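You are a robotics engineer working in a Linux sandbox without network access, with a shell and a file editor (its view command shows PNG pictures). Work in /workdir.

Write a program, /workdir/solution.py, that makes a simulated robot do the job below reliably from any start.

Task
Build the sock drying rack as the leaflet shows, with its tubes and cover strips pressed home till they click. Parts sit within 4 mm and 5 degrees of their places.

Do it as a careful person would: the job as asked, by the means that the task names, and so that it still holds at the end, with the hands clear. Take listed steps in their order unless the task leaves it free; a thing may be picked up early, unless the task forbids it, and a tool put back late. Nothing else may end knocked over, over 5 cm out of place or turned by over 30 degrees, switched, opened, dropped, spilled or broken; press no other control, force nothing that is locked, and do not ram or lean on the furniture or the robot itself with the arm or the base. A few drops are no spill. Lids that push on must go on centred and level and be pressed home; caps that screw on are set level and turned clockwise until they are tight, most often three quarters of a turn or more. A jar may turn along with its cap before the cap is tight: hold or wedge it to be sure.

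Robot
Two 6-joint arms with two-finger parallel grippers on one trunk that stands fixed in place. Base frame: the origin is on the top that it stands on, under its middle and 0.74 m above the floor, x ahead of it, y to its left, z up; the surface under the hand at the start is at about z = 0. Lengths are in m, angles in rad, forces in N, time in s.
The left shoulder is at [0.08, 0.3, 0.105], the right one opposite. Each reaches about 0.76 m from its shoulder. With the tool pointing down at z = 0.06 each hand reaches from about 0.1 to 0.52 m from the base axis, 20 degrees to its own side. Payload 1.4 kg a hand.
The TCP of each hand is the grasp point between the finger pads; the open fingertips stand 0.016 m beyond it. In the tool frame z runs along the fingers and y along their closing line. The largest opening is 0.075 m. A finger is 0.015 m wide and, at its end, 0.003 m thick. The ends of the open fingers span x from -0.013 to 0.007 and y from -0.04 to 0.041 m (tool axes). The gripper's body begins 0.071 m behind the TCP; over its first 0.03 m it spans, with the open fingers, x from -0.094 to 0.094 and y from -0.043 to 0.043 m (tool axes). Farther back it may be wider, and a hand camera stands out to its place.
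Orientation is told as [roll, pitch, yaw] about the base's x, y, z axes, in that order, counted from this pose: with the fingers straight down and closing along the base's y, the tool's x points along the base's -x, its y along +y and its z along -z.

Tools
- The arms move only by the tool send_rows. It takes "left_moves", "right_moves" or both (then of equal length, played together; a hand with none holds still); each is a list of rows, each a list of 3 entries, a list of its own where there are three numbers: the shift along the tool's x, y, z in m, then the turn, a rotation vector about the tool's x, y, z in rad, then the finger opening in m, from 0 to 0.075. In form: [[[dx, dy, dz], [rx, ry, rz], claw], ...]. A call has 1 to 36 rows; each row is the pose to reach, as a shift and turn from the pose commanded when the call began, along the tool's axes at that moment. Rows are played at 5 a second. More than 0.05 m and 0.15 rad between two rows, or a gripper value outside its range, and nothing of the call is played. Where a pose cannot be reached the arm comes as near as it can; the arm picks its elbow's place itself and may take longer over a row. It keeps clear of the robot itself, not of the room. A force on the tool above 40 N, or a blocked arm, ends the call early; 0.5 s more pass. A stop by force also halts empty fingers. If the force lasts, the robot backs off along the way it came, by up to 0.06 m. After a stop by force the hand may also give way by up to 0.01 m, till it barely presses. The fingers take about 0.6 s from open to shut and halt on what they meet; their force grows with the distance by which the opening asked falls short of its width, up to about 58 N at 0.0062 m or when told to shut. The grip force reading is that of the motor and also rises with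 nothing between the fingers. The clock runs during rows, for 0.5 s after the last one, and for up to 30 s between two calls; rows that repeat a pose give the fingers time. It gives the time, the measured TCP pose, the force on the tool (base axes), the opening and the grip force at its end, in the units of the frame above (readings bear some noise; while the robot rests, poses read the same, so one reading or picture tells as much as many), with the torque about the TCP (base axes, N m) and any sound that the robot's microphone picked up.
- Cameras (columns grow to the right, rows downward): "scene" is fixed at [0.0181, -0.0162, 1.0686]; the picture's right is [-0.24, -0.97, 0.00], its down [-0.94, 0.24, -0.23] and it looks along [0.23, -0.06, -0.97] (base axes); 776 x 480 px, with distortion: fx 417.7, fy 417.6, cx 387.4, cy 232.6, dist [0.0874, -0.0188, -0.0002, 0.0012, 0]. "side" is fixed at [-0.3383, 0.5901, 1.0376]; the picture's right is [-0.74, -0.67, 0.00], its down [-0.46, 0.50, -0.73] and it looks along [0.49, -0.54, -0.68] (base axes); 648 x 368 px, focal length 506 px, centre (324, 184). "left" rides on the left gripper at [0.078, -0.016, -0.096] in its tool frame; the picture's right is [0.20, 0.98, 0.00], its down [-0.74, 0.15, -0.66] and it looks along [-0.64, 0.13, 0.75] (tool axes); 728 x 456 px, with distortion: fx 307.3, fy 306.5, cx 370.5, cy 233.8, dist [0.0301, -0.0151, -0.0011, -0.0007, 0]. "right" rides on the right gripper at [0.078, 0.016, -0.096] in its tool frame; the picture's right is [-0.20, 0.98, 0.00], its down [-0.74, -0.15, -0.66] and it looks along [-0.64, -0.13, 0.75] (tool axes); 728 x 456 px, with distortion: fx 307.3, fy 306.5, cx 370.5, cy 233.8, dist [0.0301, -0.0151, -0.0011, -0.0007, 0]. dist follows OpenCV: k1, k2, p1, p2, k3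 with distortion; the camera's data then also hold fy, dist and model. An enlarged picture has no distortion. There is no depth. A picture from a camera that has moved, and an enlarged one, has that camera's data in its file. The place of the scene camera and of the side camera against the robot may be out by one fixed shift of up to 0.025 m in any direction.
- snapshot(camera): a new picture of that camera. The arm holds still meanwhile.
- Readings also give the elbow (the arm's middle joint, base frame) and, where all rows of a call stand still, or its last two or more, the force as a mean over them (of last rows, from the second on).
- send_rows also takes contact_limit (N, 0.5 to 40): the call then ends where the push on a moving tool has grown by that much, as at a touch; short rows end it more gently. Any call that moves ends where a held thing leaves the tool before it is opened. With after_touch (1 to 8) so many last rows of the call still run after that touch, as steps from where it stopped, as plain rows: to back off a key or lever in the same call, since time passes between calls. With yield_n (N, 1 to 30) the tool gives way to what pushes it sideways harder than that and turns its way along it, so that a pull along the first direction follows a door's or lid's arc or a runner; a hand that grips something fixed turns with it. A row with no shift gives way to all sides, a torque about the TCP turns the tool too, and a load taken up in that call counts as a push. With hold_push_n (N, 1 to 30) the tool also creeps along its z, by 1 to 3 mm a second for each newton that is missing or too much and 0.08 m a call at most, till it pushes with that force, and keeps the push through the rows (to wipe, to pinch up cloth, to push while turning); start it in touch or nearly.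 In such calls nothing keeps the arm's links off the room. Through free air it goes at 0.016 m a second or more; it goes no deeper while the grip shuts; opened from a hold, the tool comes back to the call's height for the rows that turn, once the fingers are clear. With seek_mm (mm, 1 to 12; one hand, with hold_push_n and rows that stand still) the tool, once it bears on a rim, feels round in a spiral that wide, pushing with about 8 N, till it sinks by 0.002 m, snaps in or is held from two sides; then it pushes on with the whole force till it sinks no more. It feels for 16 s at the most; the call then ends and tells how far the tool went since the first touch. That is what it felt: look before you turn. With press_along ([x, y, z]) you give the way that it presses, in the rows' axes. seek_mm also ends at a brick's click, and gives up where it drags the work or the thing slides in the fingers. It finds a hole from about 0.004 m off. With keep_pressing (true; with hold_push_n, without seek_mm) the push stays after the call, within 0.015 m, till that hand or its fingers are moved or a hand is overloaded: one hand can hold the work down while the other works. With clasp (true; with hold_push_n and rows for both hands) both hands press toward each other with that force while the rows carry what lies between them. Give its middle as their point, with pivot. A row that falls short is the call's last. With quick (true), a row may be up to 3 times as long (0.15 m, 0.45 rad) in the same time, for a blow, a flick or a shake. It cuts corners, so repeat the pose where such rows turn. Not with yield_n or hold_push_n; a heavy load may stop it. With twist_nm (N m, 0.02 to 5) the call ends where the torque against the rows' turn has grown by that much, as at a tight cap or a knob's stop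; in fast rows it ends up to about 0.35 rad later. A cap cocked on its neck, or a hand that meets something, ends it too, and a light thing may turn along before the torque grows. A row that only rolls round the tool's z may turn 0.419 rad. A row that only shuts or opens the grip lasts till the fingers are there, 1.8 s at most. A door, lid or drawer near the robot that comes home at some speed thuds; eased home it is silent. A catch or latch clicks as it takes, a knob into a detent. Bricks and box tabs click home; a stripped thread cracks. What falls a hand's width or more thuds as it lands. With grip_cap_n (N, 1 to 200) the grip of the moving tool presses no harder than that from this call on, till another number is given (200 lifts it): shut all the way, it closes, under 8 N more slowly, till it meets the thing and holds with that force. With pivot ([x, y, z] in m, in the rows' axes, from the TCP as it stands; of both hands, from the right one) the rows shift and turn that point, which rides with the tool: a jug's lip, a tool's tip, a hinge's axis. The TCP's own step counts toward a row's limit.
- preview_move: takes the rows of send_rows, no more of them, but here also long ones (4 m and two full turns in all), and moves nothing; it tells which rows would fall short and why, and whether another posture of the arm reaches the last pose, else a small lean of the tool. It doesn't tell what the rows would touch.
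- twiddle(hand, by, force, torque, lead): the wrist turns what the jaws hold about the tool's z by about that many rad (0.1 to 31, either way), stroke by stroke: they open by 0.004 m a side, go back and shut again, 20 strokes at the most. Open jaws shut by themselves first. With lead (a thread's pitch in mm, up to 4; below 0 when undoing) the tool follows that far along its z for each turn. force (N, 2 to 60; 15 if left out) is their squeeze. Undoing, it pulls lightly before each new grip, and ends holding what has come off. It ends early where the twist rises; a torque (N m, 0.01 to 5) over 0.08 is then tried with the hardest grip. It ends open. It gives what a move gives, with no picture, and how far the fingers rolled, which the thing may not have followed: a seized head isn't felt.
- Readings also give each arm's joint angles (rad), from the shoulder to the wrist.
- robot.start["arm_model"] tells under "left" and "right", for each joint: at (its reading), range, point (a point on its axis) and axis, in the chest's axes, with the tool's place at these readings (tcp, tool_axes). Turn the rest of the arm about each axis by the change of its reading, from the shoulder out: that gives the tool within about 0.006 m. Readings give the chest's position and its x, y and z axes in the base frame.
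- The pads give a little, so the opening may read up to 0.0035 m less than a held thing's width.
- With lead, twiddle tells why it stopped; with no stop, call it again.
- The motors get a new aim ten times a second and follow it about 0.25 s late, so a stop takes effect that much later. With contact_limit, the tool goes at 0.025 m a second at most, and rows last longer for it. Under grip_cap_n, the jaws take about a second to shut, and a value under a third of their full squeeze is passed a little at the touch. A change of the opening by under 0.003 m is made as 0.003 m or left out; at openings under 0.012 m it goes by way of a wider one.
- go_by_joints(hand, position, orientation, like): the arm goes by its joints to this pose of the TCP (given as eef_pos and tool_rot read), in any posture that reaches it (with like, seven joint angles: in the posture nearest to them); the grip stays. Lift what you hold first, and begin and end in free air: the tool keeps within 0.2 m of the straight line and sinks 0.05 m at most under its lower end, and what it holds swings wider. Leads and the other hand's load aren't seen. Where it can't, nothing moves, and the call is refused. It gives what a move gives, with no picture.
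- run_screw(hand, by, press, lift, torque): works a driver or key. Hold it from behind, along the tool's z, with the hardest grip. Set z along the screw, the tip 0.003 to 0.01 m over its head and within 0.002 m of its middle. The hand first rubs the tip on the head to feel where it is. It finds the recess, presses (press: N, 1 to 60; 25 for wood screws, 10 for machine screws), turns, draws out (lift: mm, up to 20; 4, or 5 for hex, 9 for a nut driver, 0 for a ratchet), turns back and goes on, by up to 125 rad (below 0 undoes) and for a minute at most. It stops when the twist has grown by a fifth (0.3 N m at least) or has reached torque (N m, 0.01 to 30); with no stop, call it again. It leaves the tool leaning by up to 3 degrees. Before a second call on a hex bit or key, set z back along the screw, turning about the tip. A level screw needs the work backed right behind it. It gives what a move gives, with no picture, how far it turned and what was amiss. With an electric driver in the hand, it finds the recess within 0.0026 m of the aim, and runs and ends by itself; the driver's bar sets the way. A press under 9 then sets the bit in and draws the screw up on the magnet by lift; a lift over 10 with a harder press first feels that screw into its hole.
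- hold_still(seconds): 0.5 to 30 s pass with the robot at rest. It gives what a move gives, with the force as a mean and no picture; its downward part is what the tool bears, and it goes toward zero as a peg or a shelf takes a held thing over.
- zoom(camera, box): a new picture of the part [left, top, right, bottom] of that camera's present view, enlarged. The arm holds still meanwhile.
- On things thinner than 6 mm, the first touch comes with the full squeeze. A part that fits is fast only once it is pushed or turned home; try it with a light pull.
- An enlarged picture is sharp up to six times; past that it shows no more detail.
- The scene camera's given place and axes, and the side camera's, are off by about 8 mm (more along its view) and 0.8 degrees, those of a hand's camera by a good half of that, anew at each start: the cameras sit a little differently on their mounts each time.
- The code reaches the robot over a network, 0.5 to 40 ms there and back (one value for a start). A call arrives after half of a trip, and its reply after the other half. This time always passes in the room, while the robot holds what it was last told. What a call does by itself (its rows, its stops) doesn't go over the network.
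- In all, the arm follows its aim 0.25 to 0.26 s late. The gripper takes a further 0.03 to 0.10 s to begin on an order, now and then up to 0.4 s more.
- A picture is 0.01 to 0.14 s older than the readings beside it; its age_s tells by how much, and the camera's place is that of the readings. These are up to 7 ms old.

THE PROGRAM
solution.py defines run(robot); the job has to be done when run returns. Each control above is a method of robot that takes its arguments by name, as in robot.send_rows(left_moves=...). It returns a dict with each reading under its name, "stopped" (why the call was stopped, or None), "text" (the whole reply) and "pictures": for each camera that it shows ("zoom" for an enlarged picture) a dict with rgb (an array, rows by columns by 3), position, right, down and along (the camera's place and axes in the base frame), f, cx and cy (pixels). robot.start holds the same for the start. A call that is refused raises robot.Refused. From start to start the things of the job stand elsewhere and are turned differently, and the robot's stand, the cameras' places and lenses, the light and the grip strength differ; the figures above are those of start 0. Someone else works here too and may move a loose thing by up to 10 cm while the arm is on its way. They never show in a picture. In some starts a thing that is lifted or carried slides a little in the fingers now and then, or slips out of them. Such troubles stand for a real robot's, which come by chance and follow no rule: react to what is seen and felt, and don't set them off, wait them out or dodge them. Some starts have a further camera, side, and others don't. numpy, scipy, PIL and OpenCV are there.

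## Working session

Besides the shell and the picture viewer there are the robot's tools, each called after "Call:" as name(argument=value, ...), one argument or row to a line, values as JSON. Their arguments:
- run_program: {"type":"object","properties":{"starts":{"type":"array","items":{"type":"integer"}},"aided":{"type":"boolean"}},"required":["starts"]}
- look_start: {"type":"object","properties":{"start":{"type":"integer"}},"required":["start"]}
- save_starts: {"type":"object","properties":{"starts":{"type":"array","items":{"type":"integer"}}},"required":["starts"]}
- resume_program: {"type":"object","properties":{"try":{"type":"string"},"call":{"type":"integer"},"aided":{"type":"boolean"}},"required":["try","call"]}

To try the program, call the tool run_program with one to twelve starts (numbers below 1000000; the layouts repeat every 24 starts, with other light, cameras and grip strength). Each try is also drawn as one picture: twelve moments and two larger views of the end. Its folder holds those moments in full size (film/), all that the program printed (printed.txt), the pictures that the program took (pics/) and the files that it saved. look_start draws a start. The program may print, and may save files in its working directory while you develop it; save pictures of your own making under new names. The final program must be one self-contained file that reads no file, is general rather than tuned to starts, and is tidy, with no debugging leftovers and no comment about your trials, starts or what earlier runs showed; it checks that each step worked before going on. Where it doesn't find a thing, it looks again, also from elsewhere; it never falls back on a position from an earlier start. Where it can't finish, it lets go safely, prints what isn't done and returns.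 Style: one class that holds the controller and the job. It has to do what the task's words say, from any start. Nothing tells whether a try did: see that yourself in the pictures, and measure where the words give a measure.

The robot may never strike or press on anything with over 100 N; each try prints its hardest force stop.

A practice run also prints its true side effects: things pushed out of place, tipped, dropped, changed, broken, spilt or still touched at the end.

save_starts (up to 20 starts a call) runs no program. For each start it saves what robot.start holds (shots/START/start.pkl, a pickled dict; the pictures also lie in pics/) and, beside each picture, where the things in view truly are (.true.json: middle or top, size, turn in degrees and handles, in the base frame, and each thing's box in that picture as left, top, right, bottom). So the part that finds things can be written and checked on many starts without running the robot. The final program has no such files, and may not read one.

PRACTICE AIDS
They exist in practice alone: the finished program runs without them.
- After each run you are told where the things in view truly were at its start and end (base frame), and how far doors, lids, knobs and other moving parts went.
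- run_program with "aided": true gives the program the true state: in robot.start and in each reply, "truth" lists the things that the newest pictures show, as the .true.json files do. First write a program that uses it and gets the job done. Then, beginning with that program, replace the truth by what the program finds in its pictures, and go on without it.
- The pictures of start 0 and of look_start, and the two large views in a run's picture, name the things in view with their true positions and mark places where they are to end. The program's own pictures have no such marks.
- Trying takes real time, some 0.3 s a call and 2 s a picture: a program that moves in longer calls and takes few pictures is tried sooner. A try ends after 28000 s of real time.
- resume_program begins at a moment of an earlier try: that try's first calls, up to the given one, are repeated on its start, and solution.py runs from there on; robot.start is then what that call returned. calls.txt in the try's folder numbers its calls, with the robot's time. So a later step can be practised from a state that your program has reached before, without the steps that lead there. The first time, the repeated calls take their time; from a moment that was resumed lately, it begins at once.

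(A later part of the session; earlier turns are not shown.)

Call:
run_program(
  starts=[468,469,470,471,472,473,474,475,476,477,478,479],
)

```text
start 468: the program ran to its end; ended at 1387 s after 706 calls; force stops 0; side effects: none; picture: runs/035_start468/film.png
truly, at the start (base frame, m): rack base middle [0.316, -0.335, 0.017], turned -88.0 degrees; notched rail middle [0.256, -0.635, 0.024], turned 180.0 degrees; notched rail middle [0.33, -0.661, 0.024], turned -9.0 degrees; drying rod middle [0.209, -0.033, 0.023], turned -74.0 degrees; drying rod middle [0.241, -0.024, 0.023], turned -74.0 degrees; drying rod middle [0.274, -0.014, 0.023], turned -74.0 degrees; drying rod middle [0.307, -0.005, 0.023], turned -74.0 degrees; drying rod middle [0.339, 0.005, 0.023], turned -74.0 degrees; drying rod middle [0.372, 0.014, 0.023], turned -74.0 degrees; upright tube middle [0.433, -0.559, 0.085], turned -95.0 degrees; upright tube middle [0.428, -0.619, 0.085], turned -95.0 degrees; upright tube middle [0.423, -0.679, 0.085], turned -95.0 degrees; upright tube middle [0.417, -0.738, 0.085], turned -95.0 degrees; cover strip middle [0.179, -0.608, 0.005], turned 161.0 degrees; cover strip middle [0.031, -0.512, 0.005], turned -14.0 degrees; small hanger middle [0.397, 0.375, 0.005], turned -90.0 degrees
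truly, at the end (base frame, m): rack base middle [0.315, -0.335, 0.017], turned -88.0 degrees; notched rail middle [0.311, -0.223, 0.174], turned -88.0 degrees; notched rail middle [0.319, -0.448, 0.174], turned 92.0 degrees; drying rod middle [0.399, -0.334, 0.183], turned -88.0 degrees; drying rod middle [0.298, -0.336, 0.183], turned 92.0 degrees; drying rod middle [0.332, -0.335, 0.183], turned 92.0 degrees; drying rod middle [0.366, -0.335, 0.183], turned 92.0 degrees; drying rod middle [0.23, -0.34, 0.183], turned 92.0 degrees; drying rod middle [0.264, -0.338, 0.183], turned 92.0 degrees; upright tube middle [0.388, -0.221, 0.086], turned -43.0 degrees; upright tube middle [0.236, -0.226, 0.086], turned -78.0 degrees; upright tube middle [0.243, -0.45, 0.086], turned -172.0 degrees; upright tube middle [0.395, -0.445, 0.086], turned -112.0 degrees; cover strip middle [0.311, -0.223, 0.194], turned -88.0 degrees; cover strip middle [0.319, -0.448, 0.194], turned 92.0 degrees

start 469: the program ran to its end; ended at 1338 s after 673 calls; force stops 0; side effects: none; picture: runs/035_start469/film.png
truly, at the start (base frame, m): rack base middle [0.309, 0.238, 0.017], turned 6.0 degrees; notched rail middle [0.326, -0.129, 0.024], turned 1.0 degrees; notched rail middle [0.112, -0.01, 0.024], turned -173.0 degrees; drying rod middle [0.257, 0.573, 0.023], turned -106.0 degrees; drying rod middle [0.29, 0.564, 0.023], turned -106.0 degrees; drying rod middle [0.323, 0.554, 0.023], turned -106.0 degrees; drying rod middle [0.356, 0.545, 0.023], turned -106.0 degrees; drying rod middle [0.388, 0.536, 0.023], turned -106.0 degrees; drying rod middle [0.421, 0.527, 0.023], turned -106.0 degrees; upright tube middle [0.467, 0.033, 0.085], turned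 -89.0 degrees; upright tube middle [0.468, -0.027, 0.085], turned -89.0 degrees; upright tube middle [0.469, -0.087, 0.085], turned -89.0 degrees; upright tube middle [0.471, -0.147, 0.085], turned -89.0 degrees; cover strip middle [0.193, -0.076, 0.005], turned -8.0 degrees; cover strip middle [0.626, -0.063, 0.005], turned -177.0 degrees; rod rest middle [0.34, 0.55, 0.013], turned -106.0 degrees
truly, at the end (base frame, m): rack base middle [0.309, 0.238, 0.017], turned 6.0 degrees; notched rail middle [0.421, 0.25, 0.174], turned 6.0 degrees; notched rail middle [0.198, 0.227, 0.174], turned -174.0 degrees; drying rod middle [0.313, 0.222, 0.183], turned -174.0 degrees; drying rod middle [0.303, 0.289, 0.183], turned -174.0 degrees; drying rod middle [0.3, 0.323, 0.183], turned -174.0 degrees; drying rod middle [0.309, 0.256, 0.183], turned -174.0 degrees; drying rod middle [0.315, 0.187, 0.183], turned -174.0 degrees; drying rod middle [0.32, 0.155, 0.183], turned -174.0 degrees; upright tube middle [0.429, 0.175, 0.086], turned -90.0 degrees; upright tube middle [0.412, 0.326, 0.086], turned -124.0 degrees; upright tube middle [0.206, 0.151, 0.086], turned -66.0 degrees; upright tube middle [0.19, 0.302, 0.086], turned 3.0 degrees; cover strip middle [0.421, 0.25, 0.194], turned 6.0 degrees; cover strip middle [0.198, 0.227, 0.194], turned -174.0 degrees

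start 470: the program ran to its end; ended at 1539 s after 773 calls; force stops 0; side effects: none; picture: runs/035_start470/film.png
truly, at the start (base frame, m): rack base middle [0.291, -0.327, 0.017], turned 178.0 degrees; notched rail middle [0.07, -0.579, 0.024], turned 172.0 degrees; notched rail middle [0.344, -0.742, 0.024], turned 170.0 degrees; drying rod middle [0.235, -0.001, 0.023], turned -107.0 degrees; drying rod middle [0.268, -0.011, 0.023], turned -107.0 degrees; drying rod middle [0.3, -0.021, 0.023], turned -107.0 degrees; drying rod middle [0.333, -0.031, 0.023], turned -107.0 degrees; drying rod middle [0.365, -0.041, 0.023], turned -107.0 degrees; drying rod middle [0.398, -0.051, 0.023], turned -107.0 degrees; upright tube middle [0.481, -0.543, 0.085], turned -102.0 degrees; upright tube middle [0.468, -0.602, 0.085], turned -102.0 degrees; upright tube middle [0.455, -0.66, 0.085], turned -102.0 degrees; upright tube middle [0.442, -0.719, 0.085], turned -102.0 degrees; cover strip middle [0.187, -0.67, 0.005], turned -13.0 degrees; cover strip middle [0.26, -0.622, 0.005], turned 4.0 degrees; small hanger middle [0.447, 0.325, 0.005], turned -90.0 degrees
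truly, at the end (base frame, m): rack base middle [0.291, -0.327, 0.017], turned 178.0 degrees; notched rail middle [0.179, -0.322, 0.174], turned 178.0 degrees; notched rail middle [0.402, -0.331, 0.174], turned 178.0 degrees; drying rod middle [0.29, -0.31, 0.183], turned 177.0 degrees; drying rod middle [0.292, -0.242, 0.183], turned -3.0 degrees; drying rod middle [0.291, -0.343, 0.183], turned 178.0 degrees; drying rod middle [0.292, -0.276, 0.183], turned 177.0 degrees; drying rod middle [0.285, -0.412, 0.183], turned 178.0 degrees; drying rod middle [0.29, -0.378, 0.183], turned 177.0 degrees; upright tube middle [0.182, -0.246, 0.086], turned -100.0 degrees; upright tube middle [0.176, -0.398, 0.086], turned 160.0 degrees; upright tube middle [0.4, -0.407, 0.086], turned -46.0 degrees; upright tube middle [0.406, -0.255, 0.086], turned 9.0 degrees; cover strip middle [0.179, -0.322, 0.194], turned -2.0 degrees; cover strip middle [0.402, -0.331, 0.194], turned 178.0 degrees
the tube does not go in

start 471: the program ran to its end; ended at 1357 s after 690 calls; force stops 0; side effects: none; picture: runs/035_start471/film.png
truly, at the start (base frame, m): rack base middle [0.319, -0.31, 0.017], turned -80.0 degrees; notched rail middle [0.043, -0.546, 0.024], turned 26.0 degrees; notched rail middle [0.343, -0.722, 0.024], turned -173.0 degrees; drying rod middle [0.143, 0.021, 0.023], turned -84.0 degrees; drying rod middle [0.177, 0.025, 0.023], turned -84.0 degrees; drying rod middle [0.211, 0.028, 0.023], turned -84.0 degrees; drying rod middle [0.244, 0.032, 0.023], turned -84.0 degrees; drying rod middle [0.278, 0.036, 0.023], turned -84.0 degrees; drying rod middle [0.312, 0.039, 0.023], turned -84.0 degrees; upright tube middle [0.43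, -0.559, 0.085], turned -91.0 degrees; upright tube middle [0.429, -0.619, 0.085], turned -91.0 degrees; upright tube middle [0.428, -0.679, 0.085], turned -91.0 degrees; upright tube middle [0.427, -0.739, 0.085], turned -91.0 degrees; cover strip middle [0.159, -0.667, 0.005], turned -2.0 degrees; cover strip middle [0.25, -0.647, 0.005], turned -20.0 degrees; small hanger middle [0.397, 0.375, 0.005], turned -90.0 degrees
truly, at the end (base frame, m): rack base middle [0.319, -0.31, 0.017], turned -80.0 degrees; notched rail middle [0.337, -0.421, 0.174], turned 100.0 degrees; notched rail middle [0.3, -0.2, 0.174], turned -80.0 degrees; drying rod middle [0.235, -0.326, 0.183], turned 100.0 degrees; drying rod middle [0.368, -0.301, 0.183], turned -80.0 degrees; drying rod middle [0.335, -0.306, 0.183], turned 100.0 degrees; drying rod middle [0.402, -0.294, 0.183], turned 100.0 degrees; drying rod middle [0.268, -0.319, 0.183], turned 100.0 degrees; drying rod middle [0.301, -0.311, 0.183], turned 100.0 degrees; upright tube middle [0.375, -0.187, 0.086], turned 86.0 degrees; upright tube middle [0.226, -0.212, 0.086], turned -22.0 degrees; upright tube middle [0.263, -0.433, 0.086], turned -162.0 degrees; upright tube middle [0.413, -0.408, 0.086], turned -142.0 degrees; cover strip middle [0.3, -0.2, 0.194], turned 100.0 degrees; cover strip middle [0.337, -0.421, 0.194], turned 100.0 degrees

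start 472: the program ran to its end; ended at 1530 s after 785 calls; force stops 0; side effects: none; picture: runs/035_start472/film.png
truly, at the start (base frame, m): rack base middle [0.245, 0.1, 0.017], turned -89.0 degrees; notched rail middle [0.329, -0.181, 0.024], turned 1.0 degrees; notched rail middle [0.388, -0.165, 0.024], turned 1.0 degrees; drying rod middle [0.29, 0.454, 0.023], turned -105.0 degrees; drying rod middle [0.323, 0.445, 0.023], turned -105.0 degrees; drying rod middle [0.356, 0.436, 0.023], turned -105.0 degrees; drying rod middle [0.389, 0.427, 0.023], turned -105.0 degrees; drying rod middle [0.421, 0.418, 0.023], turned -105.0 degrees; drying rod middle [0.454, 0.409, 0.023], turned -105.0 degrees; upright tube middle [0.476, -0.062, 0.085], turned -95.0 degrees; upright tube middle [0.471, -0.122, 0.085], turned -95.0 degrees; upright tube middle [0.466, -0.181, 0.085], turned -95.0 degrees; upright tube middle [0.458, -0.237, 0.085], turned -96.0 degrees; cover strip middle [0.073, -0.149, 0.005], turned -140.0 degrees; cover strip middle [0.234, -0.189, 0.005], turned -2.0 degrees; rod rest middle [0.373, 0.431, 0.013], turned -105.0 degrees
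truly, at the end (base frame, m): rack base middle [0.243, 0.101, 0.017], turned -90.0 degrees; notched rail middle [0.241, 0.213, 0.174], turned 90.0 degrees; notched rail middle [0.243, -0.012, 0.174], turned -90.0 degrees; drying rod middle [0.259, 0.101, 0.183], turned 90.0 degrees; drying rod middle [0.328, 0.103, 0.183], turned 90.0 degrees; drying rod middle [0.157, 0.102, 0.183], turned 90.0 degrees; drying rod middle [0.225, 0.102, 0.183], turned 90.0 degrees; drying rod middle [0.192, 0.101, 0.183], turned 90.0 degrees; drying rod middle [0.293, 0.102, 0.183], turned 91.0 degrees; upright tube middle [0.318, 0.214, 0.086], turned 0.0 degrees; upright tube middle [0.32, -0.01, 0.086], turned 18.0 degrees; upright tube middle [0.166, 0.212, 0.086], turned 25.0 degrees; upright tube middle [0.168, -0.012, 0.086], turned 29.0 degrees; cover strip middle [0.243, -0.012, 0.194], turned 90.0 degrees; cover strip middle [0.241, 0.213, 0.194], turned 90.0 degrees
stopped in row 6 (right hand): the held thing left the tool; the commanded pose is now the measured one
the strip is no longer where it was

start 473: the program ran to its end; ended at 1425 s after 732 calls; force stops 0; side effects: none; picture: runs/035_start473/film.png
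truly, at the start (base frame, m): rack base middle [0.405, -0.004, 0.017], turned -89.0 degrees; notched rail middle [0.325, -0.43, 0.024], turned -177.0 degrees; notched rail middle [0.394, -0.33, 0.024], turned 9.0 degrees; drying rod middle [0.308, 0.307, 0.023], turned -77.0 degrees; drying rod middle [0.341, 0.315, 0.023], turned -77.0 degrees; drying rod middle [0.374, 0.322, 0.023], turned -77.0 degrees; drying rod middle [0.407, 0.33, 0.023], turned -77.0 degrees; drying rod middle [0.44, 0.337, 0.023], turned -77.0 degrees; drying rod middle [0.473, 0.345, 0.023], turned -77.0 degrees; upright tube middle [0.488, -0.258, 0.085], turned -92.0 degrees; upright tube middle [0.485, -0.318, 0.085], turned -92.0 degrees; upright tube middle [0.483, -0.378, 0.085], turned -92.0 degrees; upright tube middle [0.48, -0.438, 0.085], turned -92.0 degrees; cover strip middle [0.161, -0.18, 0.005], turned -168.0 degrees; cover strip middle [0.251, -0.289, 0.005], turned 7.0 degrees; rod rest middle [0.391, 0.326, 0.013], turned -77.0 degrees
truly, at the end (base frame, m): rack base middle [0.405, -0.004, 0.017], turned -89.0 degrees; notched rail middle [0.403, 0.108, 0.174], turned -89.0 degrees; notched rail middle [0.408, -0.116, 0.174], turned 91.0 degrees; drying rod middle [0.423, -0.005, 0.183], turned -89.0 degrees; drying rod middle [0.456, -0.002, 0.183], turned -89.0 degrees; drying rod middle [0.389, -0.005, 0.183], turned -89.0 degrees; drying rod middle [0.355, -0.006, 0.183], turned -89.0 degrees; drying rod middle [0.321, -0.006, 0.183], turned -89.0 degrees; drying rod middle [0.49, -0.004, 0.183], turned -89.0 degrees; upright tube middle [0.484, -0.114, 0.086], turned -5.0 degrees; upright tube middle [0.479, 0.11, 0.086], turned 27.0 degrees; upright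 tube middle [0.327, 0.107, 0.086], turned 3.0 degrees; upright tube middle [0.332, -0.117, 0.086], turned -6.0 degrees; cover strip middle [0.408, -0.116, 0.194], turned 91.0 degrees; cover strip middle [0.403, 0.108, 0.194], turned 92.0 degrees

start 474: the program ran to its end; ended at 1392 s after 715 calls; force stops 0; side effects: none; picture: runs/035_start474/film.png
truly, at the start (base frame, m): rack base middle [0.262, -0.272, 0.017], turned -100.0 degrees; notched rail middle [0.467, -0.301, 0.024], turned -19.0 degrees; notched rail middle [0.332, -0.576, 0.024], turned -24.0 degrees; drying rod middle [0.143, 0.093, 0.023], turned -101.0 degrees; drying rod middle [0.176, 0.087, 0.023], turned -101.0 degrees; drying rod middle [0.21, 0.081, 0.023], turned -101.0 degrees; drying rod middle [0.243, 0.074, 0.023], turned -101.0 degrees; drying rod middle [0.277, 0.068, 0.023], turned -101.0 degrees; drying rod middle [0.31, 0.062, 0.023], turned -101.0 degrees; upright tube middle [0.48, -0.48, 0.085], turned -90.0 degrees; upright tube middle [0.48, -0.54, 0.085], turned -90.0 degrees; upright tube middle [0.48, -0.6, 0.085], turned -90.0 degrees; upright tube middle [0.48, -0.66, 0.085], turned -90.0 degrees; cover strip middle [0.112, -0.688, 0.005], turned 165.0 degrees; cover strip middle [0.334, -0.758, 0.005], turned 86.0 degrees; small hanger middle [0.447, 0.425, 0.005], turned -90.0 degrees
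truly, at the end (base frame, m): rack base middle [0.261, -0.272, 0.017], turned -100.0 degrees; notched rail middle [0.281, -0.163, 0.174], turned -100.0 degrees; notched rail middle [0.241, -0.382, 0.174], turned 80.0 degrees; drying rod middle [0.312, -0.281, 0.183], turned -100.0 degrees; drying rod middle [0.345, -0.288, 0.183], turned -100.0 degrees; drying rod middle [0.244, -0.27, 0.183], turned -100.0 degrees; drying rod middle [0.278, -0.276, 0.183], turned -100.0 degrees; drying rod middle [0.211, -0.263, 0.183], turned -100.0 degrees; drying rod middle [0.178, -0.257, 0.183], turned -100.0 degrees; upright tube middle [0.167, -0.369, 0.086], turned -125.0 degrees; upright tube middle [0.207, -0.149, 0.086], turned -106.0 degrees; upright tube middle [0.316, -0.396, 0.086], turned -54.0 degrees; upright tube middle [0.356, -0.176, 0.086], turned -65.0 degrees; cover strip middle [0.241, -0.382, 0.194], turned -101.0 degrees; cover strip middle [0.281, -0.163, 0.194], turned 80.0 degrees
the strip is no longer where it was

start 475: the program ran to its end; ended at 1365 s after 688 calls; force stops 0; side effects: none; picture: runs/035_start475/film.png
truly, at the start (base frame, m): rack base middle [0.319, -0.243, 0.017], turned 179.0 degrees; notched rail middle [0.32, -0.477, 0.024], turned 160.0 degrees; notched rail middle [0.4, -0.57, 0.024], turned 0.0 degrees; drying rod middle [0.161, 0.048, 0.023], turned -66.0 degrees; drying rod middle [0.192, 0.062, 0.023], turned -66.0 degrees; drying rod middle [0.223, 0.076, 0.023], turned -66.0 degrees; drying rod middle [0.254, 0.089, 0.023], turned -66.0 degrees; drying rod middle [0.285, 0.103, 0.023], turned -66.0 degrees; drying rod middle [0.316, 0.117, 0.023], turned -66.0 degrees; upright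 tube middle [0.468, -0.471, 0.085], turned -84.0 degrees; upright tube middle [0.475, -0.53, 0.085], turned -84.0 degrees; upright tube middle [0.481, -0.59, 0.085], turned -84.0 degrees; upright tube middle [0.488, -0.65, 0.085], turned -84.0 degrees; cover strip middle [0.203, -0.485, 0.005], turned -16.0 degrees; cover strip middle [0.109, -0.493, 0.005], turned 169.0 degrees; small hanger middle [0.447, 0.425, 0.005], turned -90.0 degrees
truly, at the end (base frame, m): rack base middle [0.318, -0.244, 0.017], turned 179.0 degrees; notched rail middle [0.43, -0.246, 0.174], turned -1.0 degrees; notched rail middle [0.206, -0.241, 0.174], turned 179.0 degrees; drying rod middle [0.317, -0.329, 0.183], turned 179.0 degrees; drying rod middle [0.32, -0.193, 0.183], turned 179.0 degrees; drying rod middle [0.319, -0.227, 0.183], turned 179.0 degrees; drying rod middle [0.316, -0.294, 0.183], turned 179.0 degrees; drying rod middle [0.319, -0.261, 0.183], turned 179.0 degrees; drying rod middle [0.317, -0.159, 0.183], turned -2.0 degrees; upright tube middle [0.205, -0.318, 0.086], turned -111.0 degrees; upright tube middle [0.432, -0.17, 0.086], turned -121.0 degrees; upright tube middle [0.208, -0.166, 0.086], turned -52.0 degrees; upright tube middle [0.429, -0.322, 0.086], turned -35.0 degrees; cover strip middle [0.43, -0.246, 0.194], turned -1.0 degrees; cover strip middle [0.206, -0.241, 0.194], turned -1.0 degrees

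start 476: the program ran to its end; ended at 314 s after 151 calls; force stops 0; side effects: none; picture: runs/035_start476/film.png
truly, at the start (base frame, m): rack base middle [0.202, 0.007, 0.017], turned 98.0 degrees; notched rail middle [0.323, -0.392, 0.024], turned -176.0 degrees; notched rail middle [0.399, -0.282, 0.024], turned -1.0 degrees; drying rod middle [0.279, 0.324, 0.023], turned -63.0 degrees; drying rod middle [0.309, 0.34, 0.023], turned -63.0 degrees; drying rod middle [0.339, 0.355, 0.023], turned -63.0 degrees; drying rod middle [0.37, 0.371, 0.023], turned -63.0 degrees; drying rod middle [0.4, 0.386, 0.023], turned -63.0 degrees; drying rod middle [0.43, 0.401, 0.023], turned -63.0 degrees; upright tube middle [0.475, -0.223, 0.085], turned -88.0 degrees; upright tube middle [0.477, -0.283, 0.085], turned -88.0 degrees; upright tube middle [0.479, -0.343, 0.085], turned -85.0 degrees; upright tube middle [0.482, -0.402, 0.085], turned -88.0 degrees; cover strip middle [0.154, -0.315, 0.005], turned 173.0 degrees; cover strip middle [0.258, -0.283, 0.005], turned -7.0 degrees; tube holder middle [0.479, -0.312, 0.016], turned -88.0 degrees
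truly, at the end (base frame, m): rack base middle [0.202, 0.007, 0.017], turned 98.0 degrees; notched rail middle [0.323, -0.392, 0.024], turned -176.0 degrees; notched rail middle [0.399, -0.282, 0.024], turned -1.0 degrees; drying rod middle [0.279, 0.324, 0.023], turned -63.0 degrees; drying rod middle [0.309, 0.34, 0.023], turned -63.0 degrees; drying rod middle [0.339, 0.355, 0.023], turned -63.0 degrees; drying rod middle [0.37, 0.371, 0.023], turned -63.0 degrees; drying rod middle [0.4, 0.386, 0.023], turned -63.0 degrees; drying rod middle [0.43, 0.401, 0.023], turned -63.0 degrees; upright tube middle [0.475, -0.223, 0.085], turned -88.0 degrees; upright tube middle [0.477, -0.283, 0.085], turned -88.0 degrees; upright tube middle [0.479, -0.343, 0.085], turned -85.0 degrees; upright tube middle [0.482, -0.402, 0.085], turned -88.0 degrees; cover strip middle [0.154, -0.315, 0.005], turned 173.0 degrees; cover strip middle [0.258, -0.283, 0.005], turned -7.0 degrees
the base is nowhere to be seen
the base is nowhere to be seen
the base is nowhere to be seen
the base is nowhere to be seen
the base is nowhere to be seen
the base is nowhere to be seen
the base is nowhere to be seen
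the base is nowhere to be seen
Not done: tube, tube, tube, tube, rail, rail, rod, rod, rod, rod, rod, rod, strip, strip

start 477: the program ran to its end; ended at 1435 s after 722 calls; force stops 0; side effects: none; picture: runs/035_start477/film.png
truly, at the start (base frame, m): rack base middle [0.353, 0.172, 0.017], turned 2.0 degrees; notched rail middle [0.565, -0.106, 0.024], turned -11.0 degrees; notched rail middle [0.325, -0.118, 0.024], turned -1.0 degrees; drying rod middle [0.241, 0.59, 0.023], turned -115.0 degrees; drying rod middle [0.272, 0.575, 0.023], turned -115.0 degrees; drying rod middle [0.303, 0.561, 0.023], turned -115.0 degrees; drying rod middle [0.333, 0.547, 0.023], turned -115.0 degrees; drying rod middle [0.364, 0.532, 0.023], turned -115.0 degrees; drying rod middle [0.395, 0.518, 0.023], turned -115.0 degrees; upright tube middle [0.412, -0.006, 0.085], turned -90.0 degrees; upright tube middle [0.412, -0.066, 0.085], turned -90.0 degrees; upright tube middle [0.412, -0.126, 0.085], turned -90.0 degrees; upright tube middle [0.413, -0.186, 0.085], turned -90.0 degrees; cover strip middle [0.088, 0.002, 0.005], turned 179.0 degrees; cover strip middle [0.27, -0.109, 0.005], turned 2.0 degrees; tube holder middle [0.412, -0.096, 0.016], turned -90.0 degrees
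truly, at the end (base frame, m): rack base middle [0.352, 0.172, 0.017], turned 2.0 degrees; notched rail middle [0.24, 0.168, 0.174], turned 3.0 degrees; notched rail middle [0.463, 0.177, 0.174], turned 2.0 degrees; drying rod middle [0.349, 0.189, 0.183], turned -178.0 degrees; drying rod middle [0.348, 0.223, 0.183], turned -178.0 degrees; drying rod middle [0.348, 0.257, 0.183], turned -178.0 degrees; drying rod middle [0.354, 0.121, 0.183], turned -178.0 degrees; drying rod middle [0.353, 0.087, 0.183], turned -178.0 degrees; drying rod middle [0.352, 0.155, 0.183], turned -178.0 degrees; upright tube middle [0.237, 0.243, 0.086], turned -54.0 degrees; upright tube middle [0.461, 0.252, 0.086], turned -21.0 degrees; upright tube middle [0.467, 0.101, 0.086], turned 2.0 degrees; upright tube middle [0.243, 0.091, 0.086], turned -64.0 degrees; cover strip middle [0.24, 0.168, 0.194], turned -177.0 degrees; cover strip middle [0.463, 0.177, 0.194], turned 2.0 degrees

start 478: the program ran to its end; ended at 1362 s after 685 calls; force stops 0; side effects: none; picture: runs/035_start478/film.png
truly, at the start (base frame, m): rack base middle [0.314, 0.128, 0.017], turned -89.0 degrees; notched rail middle [0.297, -0.147, 0.024], turned -13.0 degrees; notched rail middle [0.391, -0.14, 0.024], turned 3.0 degrees; drying rod middle [0.23, 0.482, 0.023], turned -102.0 degrees; drying rod middle [0.263, 0.475, 0.023], turned -102.0 degrees; drying rod middle [0.297, 0.468, 0.023], turned -102.0 degrees; drying rod middle [0.33, 0.461, 0.023], turned -102.0 degrees; drying rod middle [0.363, 0.455, 0.023], turned -102.0 degrees; drying rod middle [0.397, 0.448, 0.023], turned -102.0 degrees; upright tube middle [0.49, -0.013, 0.085], turned -94.0 degrees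; upright tube middle [0.486, -0.073, 0.085], turned -94.0 degrees; upright tube middle [0.481, -0.133, 0.085], turned -94.0 degrees; upright tube middle [0.477, -0.193, 0.085], turned -94.0 degrees; cover strip middle [0.046, -0.104, 0.005], turned 71.0 degrees; cover strip middle [0.326, -0.359, 0.005], turned -103.0 degrees; rod rest middle [0.314, 0.465, 0.013], turned -102.0 degrees
truly, at the end (base frame, m): rack base middle [0.314, 0.128, 0.017], turned -89.0 degrees; notched rail middle [0.31, 0.24, 0.174], turned 91.0 degrees; notched rail middle [0.316, 0.016, 0.174], turned -89.0 degrees; drying rod middle [0.296, 0.127, 0.183], turned 91.0 degrees; drying rod middle [0.262, 0.128, 0.183], turned 91.0 degrees; drying rod middle [0.331, 0.128, 0.183], turned 91.0 degrees; drying rod middle [0.364, 0.129, 0.183], turned -89.0 degrees; drying rod middle [0.228, 0.125, 0.183], turned 91.0 degrees; drying rod middle [0.399, 0.129, 0.183], turned 91.0 degrees; upright tube middle [0.235, 0.238, 0.086], turned -16.0 degrees; upright tube middle [0.387, 0.242, 0.086], turned -148.0 degrees; upright tube middle [0.392, 0.018, 0.086], turned 5.0 degrees; upright tube middle [0.24, 0.014, 0.086], turned -54.0 degrees; cover strip middle [0.31, 0.24, 0.194], turned -89.0 degrees; cover strip middle [0.316, 0.016, 0.194], turned -89.0 degrees

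start 479: the program ran to its end; ended at 1622 s after 820 calls; force stops 0; side effects: none; picture: runs/035_start479/film.png
truly, at the start (base frame, m): rack base middle [0.319, 0.019, 0.017], turned -102.0 degrees; notched rail middle [0.59, -0.381, 0.024], turned -23.0 degrees; notched rail middle [0.134, 0.036, 0.024], turned -176.0 degrees; drying rod middle [0.195, 0.413, 0.023], turned -111.0 degrees; drying rod middle [0.227, 0.401, 0.023], turned -111.0 degrees; drying rod middle [0.259, 0.389, 0.023], turned -111.0 degrees; drying rod middle [0.291, 0.377, 0.023], turned -111.0 degrees; drying rod middle [0.322, 0.364, 0.023], turned -111.0 degrees; drying rod middle [0.354, 0.352, 0.023], turned -111.0 degrees; upright tube middle [0.443, -0.2, 0.085], turned -93.0 degrees; upright tube middle [0.44, -0.26, 0.085], turned -93.0 degrees; upright tube middle [0.437, -0.32, 0.085], turned -93.0 degrees; upright tube middle [0.434, -0.38, 0.085], turned -93.0 degrees; cover strip middle [0.161, -0.23, 0.005], turned 0.0 degrees; cover strip middle [0.312, -0.257, 0.005], turned 149.0 degrees; tube holder middle [0.438, -0.29, 0.016], turned -93.0 degrees
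truly, at the end (base frame, m): rack base middle [0.319, 0.019, 0.017], turned -102.0 degrees; notched rail middle [0.296, -0.091, 0.174], turned -101.0 degrees; notched rail middle [0.34, 0.128, 0.174], turned -101.0 degrees; drying rod middle [0.401, 0.003, 0.183], turned 79.0 degrees; drying rod middle [0.234, 0.034, 0.183], turned 78.0 degrees; drying rod middle [0.302, 0.022, 0.183], turned 78.0 degrees; drying rod middle [0.368, 0.008, 0.183], turned -101.0 degrees; drying rod middle [0.268, 0.029, 0.183], turned 78.0 degrees; drying rod middle [0.335, 0.016, 0.183], turned 78.0 degrees; upright tube middle [0.371, -0.106, 0.086], turned 6.0 degrees; upright tube middle [0.222, -0.075, 0.086], turned -91.0 degrees; upright tube middle [0.416, 0.113, 0.086], turned -17.0 degrees; upright tube middle [0.267, 0.144, 0.086], turned 17.0 degrees; cover strip middle [0.34, 0.128, 0.194], turned 79.0 degrees; cover strip middle [0.296, -0.091, 0.194], turned 79.0 degrees
the rail is no longer where it was
stopped in row 5 (left hand): the held thing left the tool; the commanded pose is now the measured one
```

View /workdir/runs/035_start476/film.png

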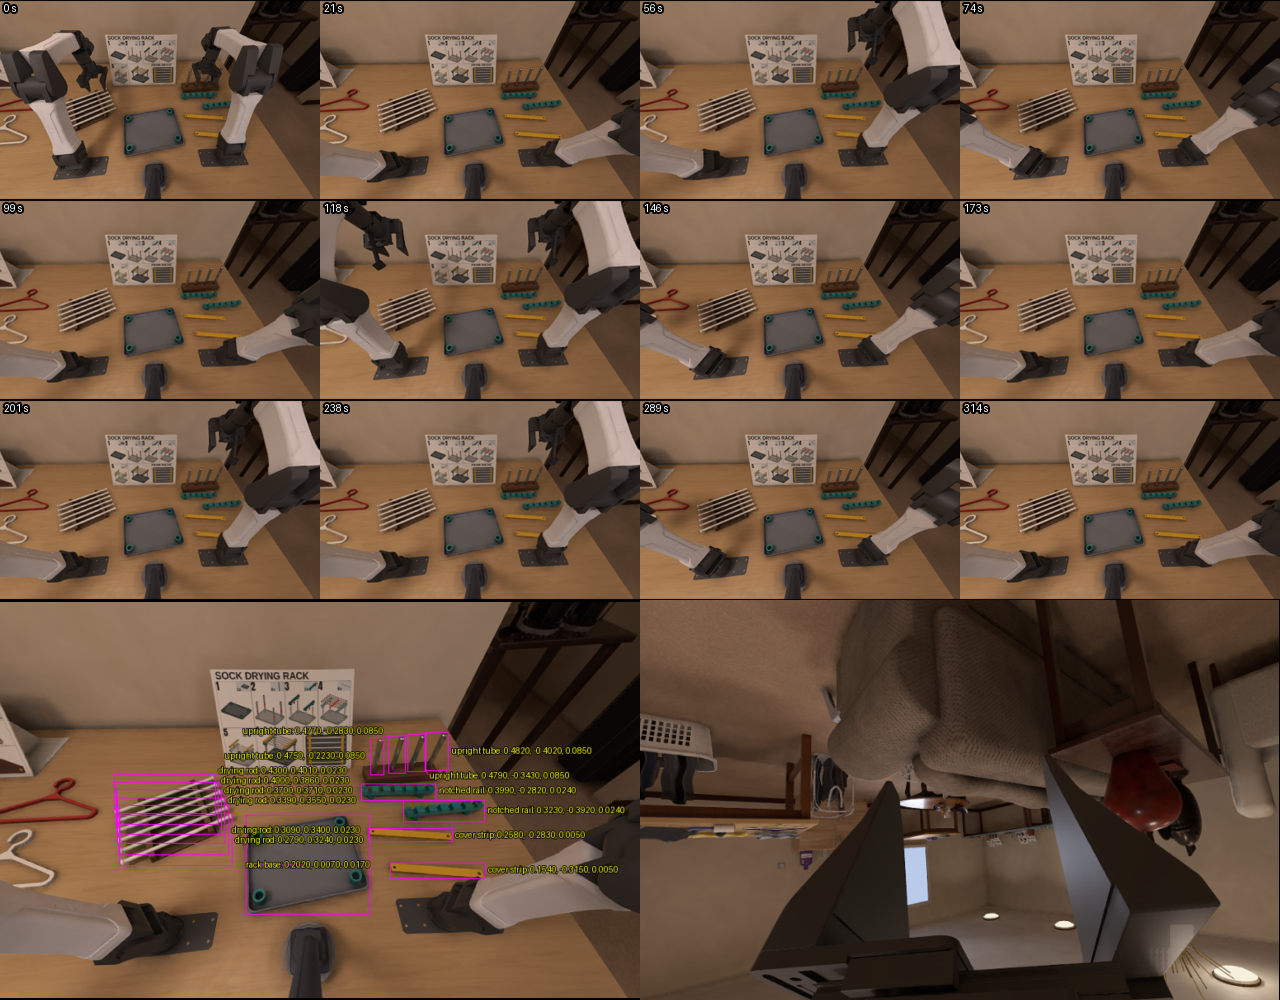

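```bash
cd /workdir; ls runs/035_start476 runs/035_start476/pics | head -60; cat mk.sh; ls; sed -n 1362,1630p solution.py
```

```text
runs/035_start476:
calls.txt
film
film.png
pics
printed.txt
solution.py

runs/035_start476/pics:
000_left.json
000_left.png
000_right.json
000_right.png
000_scene.json
000_scene.png
000_side.json
000_side.png
010_scene.json
010_scene.png
011_zoom.json
011_zoom.png
012_zoom.json
012_zoom.png
013_zoom.json
013_zoom.png
014_zoom.json
014_zoom.png
015_zoom.json
015_zoom.png
016_zoom.json
016_zoom.png
017_zoom.json
017_zoom.png
018_zoom.json
018_zoom.png
020_zoom.json
020_zoom.png
021_zoom.json
021_zoom.png
022_zoom.json
022_zoom.png
023_zoom.json
023_zoom.png
027_scene.json
027_scene.png
031_scene.json
031_scene.png
032_zoom.json
032_zoom.png
043_scene.json
043_scene.png
044_zoom.json
044_zoom.png
048_scene.json
048_scene.png
052_scene.json
052_scene.png
053_zoom.json
053_zoom.png
064_scene.json
#!/bin/bash
# mk.sh [dev [extra files]] | final
cd /workdir
if [ "$1" = final ]; then cat src/{kin,shapes,vision,plan,main}.py > solution.py
else shift; cat src/{kin,shapes,vision,plan,main,draw,dev}.py "$@" > solution.py; fi
python3 -m py_compile solution.py && wc -l solution.py
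__pycache__
brief.sh
e1.py
e31.txt
e32.txt
ends.py
exp
fin.py
lay.py
lib.py
mk.sh
mk2.sh
mock.py
mont.py
old
pics
probe464.png
reach.py
resume.sh
runs
seg.sh
shots
show.py
solution.py
src
start0
sub.py
t1.py
t10.py
t11.py
t12.py
t13.py
t2.py
t20.py
t21.py
t22.py
t23.py
t24.py
t25.py
t26.py
t27.py
t28.py
t29.py
t3.py
t30.py
t31.py
t32.py
t33.py
t34.py
t35.py
t36.py
t37.py
t38.py
t39.py
t4.py
t40.pkl
t40.py
t40v.py
t41.py
t42.py
t43.py
t44.py
t45.py
t46.py
t47.py
t48.py
t49.py
t5.py
t50.py
t51.py
t6.py
t7.py
t8.py
t9.py
tile.py
v

    # ------------------------------------------------------------ looking

    def snapshot(self, camera):
        camera.view = make_view(self.hear(self.robot.snapshot(camera=camera.kind))["pictures"][camera.kind], camera)
        return camera.view

    def close_up(self, camera, things, margin=0.015):
        """An enlarged view of some things."""
        size = camera.view.size
        pixels = np.clip(project(camera.view, extent(things, margin))[0], 0, size)
        half = np.clip((np.ptp(pixels, axis=0) / size).max(), 1 / 6, 1) * size / 2
        middle = np.clip((pixels.min(0) + pixels.max(0)) / 2, half, size - half)
        box = np.clip([middle - half, middle + half], 0, size).ravel().tolist()
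        return make_view(self.hear(self.robot.zoom(camera=camera.kind, box=box))["pictures"]["zoom"], camera)

    def limbs(self):
        return [self.body] + [thing for arm in self.arms for thing in [*arm.links.values(), *arm.fingers]]

    def occluders(self):
        return self.things + self.limbs()

    def of_kind(self, *kinds):
        return [thing for thing in self.things if thing.kind in kinds]

    def group_of(self, carrier):
        """A thing with all that it carries."""
        return [thing for thing in self.kit if carrier in lineage(thing)]

    def lose(self, thing):
        """Forgets where a thing is."""
        group = self.group_of(thing)
        self.things = [other for other in self.things if other not in group]
        put(thing, where(thing), None, None)
        thing.seat, thing.clicks, thing.astray = None, 0, thing.kind in LYING

    def guesses(self, thing, view):
        """Yields places where a thing may be. One that went astray may have fallen over, or onto the rack."""
        colour, height, *bars = BAR_PATTERNS[thing.kind]
        if thing.astray:
            yield from filter(None, self.free_seats(thing.kind) + [thing.origin])
        if thing.kind == "tube":
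            view = changes(view, self.outset) if view.camera is self.scene else view
            yield from (make_thing("seat", shifted((x, y, 0))) for x, y in match_posts(view, self.limbs()))
        former, poses = heading_of(thing.local), LYING[thing.kind] if thing.astray else [np.eye(4)]
        for level in (0, RAIL_LEVEL + RAIL_TOP)[:1 + thing.astray]:
            for x, y, heading in match_bars(view, self.limbs(), colour, level + height, *bars):
                place = shifted((x, y, level)) @ turned(2, heading + np.pi * np.round((former - heading) / np.pi))
                if not level or covers(self.base, (x, y, 0)):
                    yield from (make_thing("seat", place @ pose) for pose in poses)

    def try_out(self, thing, camera, free):
        """Fits a thing to a close-up of its guessed place and tells how well that bears it out.
        Also gives the close-up, unless so much is hidden from above that a look from elsewhere will do better."""
        group = self.group_of(thing)
        view = self.close_up(camera, group, 0.035)
        eye = where(camera)[:3, 3]
        align([view], group, thing, self.occluders(), 3, **doubt_of_guess(thing))
        if thing.astray and not thing.parent:
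            fit_edges([view], group, free, self.occluders() + group)
            rest_on(thing, self.things + [self.room], eye)
        fit = fit_edges([view], group, free, self.occluders() + group, 12)
        share, count = support(fit, group)
        vague = camera is self.scene and camera not in free and np.diag(covariance_of(fit, thing))[:2].max() > 1e-6
        core = core_of(thing)
        known = np.isfinite(cast(self.of_kind(thing.kind), eye, core)[0]).mean() > 0.6
        in_body = thing.astray and distance_to(obstacles_of([self.body]), core[None], 0)[0] < 0.001
        misses = sum(np.linalg.norm(core.mean(0) - spot) < 0.015 for spot in self.in_vain)
        if count < 40 or known or in_body:
            return 0, None
        if vague and not thing.astray:
            return min(share, LEAST_SHARE), None
        return min(share, LEAST_SHARE + (share - LEAST_SHARE) / 2 ** misses), view

    def locate(self, thing, camera):
        """Looks for a thing with a camera, and returns the close-up that shows it.
        A thing that is only glimpsed stays missing, but its place is noted for the search."""
        group, results = self.group_of(thing), []
        free = group + [camera] * (not self.things)
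        unfitted = poses_of(free)
        for place in self.guesses(thing, camera.view):
            self.set_down(thing, place)
            for part in group:
                part.play = play_of(part, 3, 1.5) if part is thing else play_of(part, 0.5, 0.3)
            share, view = self.try_out(thing, camera, free)
            results.append((share, view, poses_of(free)))
            restore(unfitted)
            if share > 0.8 and not thing.astray:
                break
        _, view, poses = max(results + [(LEAST_SHARE, None, unfitted)], key=lambda result: result[0])
        restore(poses)
        self.things += group * bool(view)
        return view

    def missing(self):
        return [thing for thing in self.kit if thing.parent is None and thing not in self.things]

    def survey(self):
        """Looks from above for all things whose place is unknown, with the arms out of the way in one way after
        the other. The first time, this also corrects the scene camera's pose."""
        for yaw in PARKING_YAWS:
            if not self.missing():
                break
            self.park_both(yaw)
            self.snapshot(self.scene)
            views = [view for thing in self.missing() for view in [self.locate(thing, self.scene)] if view]
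            if self.of_kind("base") and not self.of_kind("leaflet"):
                fit_edges(views, self.things, self.things + [self.scene], self.occluders(), 12)
                self.things.append(make_thing("leaflet", leaflet_pose(self.scene.view, where(self.base)[:3, 3])))

    def search(self, thing):
        """Looks for a thing with the hands' cameras, around where it was last known to be."""
        for (scatter, least), arm in itertools.product(SEARCHES, [arm for arm in self.arms if not arm.load]):
            spots = np.clip(self.rng.normal(where(thing)[:3, 3], scatter, (12, 3)), (0, -0.8, 0), (0.6, 0.8, 0))
            postures = self.viewpoints(arm, WATCHING, spots, least, 0.9)
            if len(postures):
                self.park(self.other(arm))
                self.travel(arm, postures[link_frames(postures)[:, 6, 2, 3].argmax()])
                self.look(arm)
                if self.locate(thing, arm.camera):
                    return self.park(arm)
        raise RuntimeError(f"a {thing.kind} is nowhere to be seen")

    def inspect(self):
        """Checks from above that all things are where they are believed to be, and finds those that are not."""
        self.park_both()
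        self.base.local, self.base.play = levelled(self.base.local), play_of(self.base, 0.01, 0.01)
        glance = fit_edges([self.snapshot(self.scene)], self.things, [self.base], self.occluders(), 2)
        for carrier in [thing for thing in self.kit if thing.parent is None and thing in self.things]:
            group = [thing for thing in self.group_of(carrier) if thing.kind not in FIXTURES]
            if carrier.kind in FIXTURES and self.gone(glance, group):
                self.lose(carrier)
                self.things += [] if self.locate(carrier, self.scene) else self.group_of(carrier)
            if carrier is self.base or any(self.gone(glance, [thing]) for thing in group):
                free = [thing for thing in group if not self.is_fixed(thing)]
                for thing in free:
                    thing.play = play_of(thing, 2, 1) if thing is carrier else play_of(thing, 1, 0.5)
                fit = fit_edges([self.close_up(self.scene, group)], group, free, self.occluders())
                for thing in free:
                    if thing in self.things and self.gone(fit, self.group_of(thing)):
                        self.lose(thing)
        self.survey()
        due = self.unfinished()
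        needed = [self.base] + [lineage(part)[-1] for part in due if part.kind == due[0].kind]
        for thing in self.missing():
            if thing in needed:
                self.search(thing)
        for part in self.kit:
            if part.seat and not self.is_fixed(part) and np.abs(misplacement(part, where(part.seat))).max() > 0.003:
                part.seat = None
                part.failures += 1

    def is_fixed(self, part):
        """Whether a part has clicked in or bears others."""
        later = list(itertools.dropwhile(part.kind.__ne__, self.seats))[1:]
        return bool(part.seat) and (part.clicks > 0 or any(other.seat for other in self.of_kind(*later)))

    def gone(self, fit, things):
        """Whether the things should show in a fit's pictures but do so in none."""
        shares = [share for share, count in (support(fit, things, view.camera) for view in fit.views) if count > 20]
        return bool(shares) and max(shares) < 0.5

    def look(self, arm, loose=(), subject=None, sliding=None):
        """Fits the tool, its load and the loose things to the hand's picture, and to close-ups of some things
        from above and from the other hand if that is watching."""
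        arms = [arm] + [other for other in self.arms if other.watching]
        views = [self.snapshot(arm.camera)]
        if subject:
            views += [self.close_up(camera, subject) for camera in [self.scene] + [other.camera for other in arms[1:]]]
        for looking in arms:
            known = min(len(looking.sightings), 5)
            looking.tool.play = spread((12, 7, 5, 4, 3, 2)[known], (3.5, 2, 1.2, 0.9, 0.7, 0.5)[known])
        marks = self.things if len(arm.sightings) > 2 or subject else self.of_kind("base", "rail", "strip")
        free, occluders = [looking.tool for looking in arms] + list(loose), self.occluders()
        if arm.load:
            arm.grip.local = arm.held_at
            free.append(arm.grip)
        believed = poses_of(thing for thing in free if thing is not sliding)
        fit = fit_edges(views, marks, free, occluders, 9 if len(arm.sightings) > 3 else 14)
        fitted, part = poses_of(free), arm.load or sliding
        if sliding and self.has_slid(views, arm, sliding):
            restore(believed)
            held_at, rival = arm.grip.local, fit_edges(views, marks, free, occluders)
            if agreement(rival, part) > agreement(fit, part) + 3:
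                arm.held_at, fit = held_at, rival
            else:
                restore(fitted)
        for looking in arms:
            self.learn(looking, fit)
        return fit

    def has_slid(self, views, arm, thing):
        """Searches farther than a fit reaches, for a part that has slid in the fingers or on the table."""
        part, across = (arm.load, {"z": 12, "pitch": 15}) if arm.load else (thing, skidding(thing, 12, 5))
        lengthwise = {"x": 40 if part.kind == "tube" else 110}
        return any([align(views, [part], thing, self.occluders(), 1, **limits) for limits in (across, lengthwise)])

    def learn(self, arm, fit):
        """Improves the arm's calibration by where a fit has shown its tool to be."""
        share, count = support(fit, [thing for thing in self.things if thing is not arm.load], arm.camera)
        covariance = covariance_of(fit, arm.tool)
        if share > 0.65 and count > 40 and np.all(np.diag(covariance) < (0.4 * arm.tool.play) ** 2):
            arm.sightings.append((arm.q, where(arm.tool), covariance))
            arm.errors = fit_arm_errors(arm.hand, arm.sightings)
        reckoned = true_frames(arm.hand, arm.errors, arm.q)[6]
        arm.bias = inv(reckoned) @ where(arm.tool) if share > 0.5 else np.eye(4)
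        arm.tool.local = reckoned @ arm.bias

    def viewpoints(self, arm, ranges, points, least, distance):
        """Free postures in which the hand's camera sees at least so many of the points within that distance."""
        q = self.rng.uniform(*ranges, (30000, 6))
        eyes = true_frames(arm.hand, arm.errors, q)[:, 6] @ arm.camera.local
        x, y, z = np.moveaxis((points - eyes[:, None, :3, 3]) @ eyes[:, :3, :3], -1, 0)
        seen = (np.abs(x) < z) & (y > -0.62 * z) & (y < 0.5 * np.abs(x) - 0.15 * z)
        seen &= x * x + y * y + z * z < distance ** 2
        q = np.vstack([q[(seen.sum(1) >= least) & (eyes[:, 2, 3] > 0.15)][:800], arm.q])
        apart = distance_to(self.obstacles(arm), *arm_beads(arm, q, arm.opening))
        return q[:-1][((apart > (0.045 if arm.sightings else 0.06)) & (self.space_for(arm)(q) > 0.02))[:-1]]

    def post_watcher(self, arm, seat):
        """Brings the other hand to where its camera sees the held part and its seat from the side."""
        watcher, beads = self.other(arm), HANDLING[arm.load.kind].beads[:, :3]
        points = np.vstack([apply(where(thing), beads) for thing in (arm.load, seat)])
        points = points[points[:, 2] < points[:, 2].min() + 0.13]
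        watcher.opening = 0.075
        for least in (len(points), len(points) // 2, len(points) // 4):
            q = self.viewpoints(watcher, WATCHING, points, least, 0.8)
            if len(q) > 5:
                break
        eyes = (true_frames(watcher.hand, watcher.errors, q)[:, 6] @ watcher.camera.local)[:, :3, 3]
        sight = eyes - points.mean(0)
        merit = (0.1 + np.abs(unit(sight) @ where(arm.tool)[:3, 1])) / (0.4 + np.linalg.norm(sight, axis=1))
        best = np.argsort(-merit)[:50]
        screens = [thing for thing in self.things if thing is not arm.load] + [*arm.links.values(), *arm.fingers]
        shown = [np.mean(cast(screens, eye, points)[0] > np.linalg.norm(points - eye, axis=1) - 0.02)
                 for eye in eyes[best]]
        q, watcher.watching = q[best[np.argsort(-merit[best] * np.square(shown))]], False
        while len(q) and not watcher.watching:
            with contextlib.suppress(RuntimeError):
                self.travel(watcher, q[0])
                watcher.watching = True
            q = q[span(watcher.q, q) < span(watcher.q, q[0]) - 0.05]

    def calibrate(self, arm):
        """Learns from the fingers' outlines where the camera sits on the hand, and from the kit the arm's errors."""
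        mount, views = arm.camera.local, [arm.camera.view]
        marks = [apply(where(self.base), (x, y, SOCKET_TOP)) for x, y in SOCKETS]
        marks += [apply(where(bar), (x, 0, 0.02)) for bar in self.of_kind("rail", "strip") for x in (-0.07, 0.07)]
        for least, distance in ((5, 0.5), (4, 0.55), (3, 0.6), (3, 0.7)):
            choices = self.viewpoints(arm, SURVEYING, np.array(marks), least, distance)
            if len(choices) > 25:
                break
        for _ in range(min(10, len(choices))):
            novelty = np.min([span(choices, q) for q, _, _ in arm.sightings] or [-span(choices, choices.mean(0))], 0)
            self.travel(arm, choices[novelty.argmax()])
            choices = np.delete(choices, novelty.argmax(), 0)
            if len(views) < 4:
                views.append(self.snapshot(arm.camera))
                arm.camera.local = mount
                fit_edges(views, arm.fingers, [arm.camera], arm.fingers, 12)
            self.look(arm)
            if len(arm.sightings) == 5:
                break
        self.park(arm)

    # ------------------------------------------------------------ choosing

    def visits(self, arm, part, place, grasps):
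        """Costs and turns of the best visits by each grasp, to the part or to a seat for it. Over the table, a held
```

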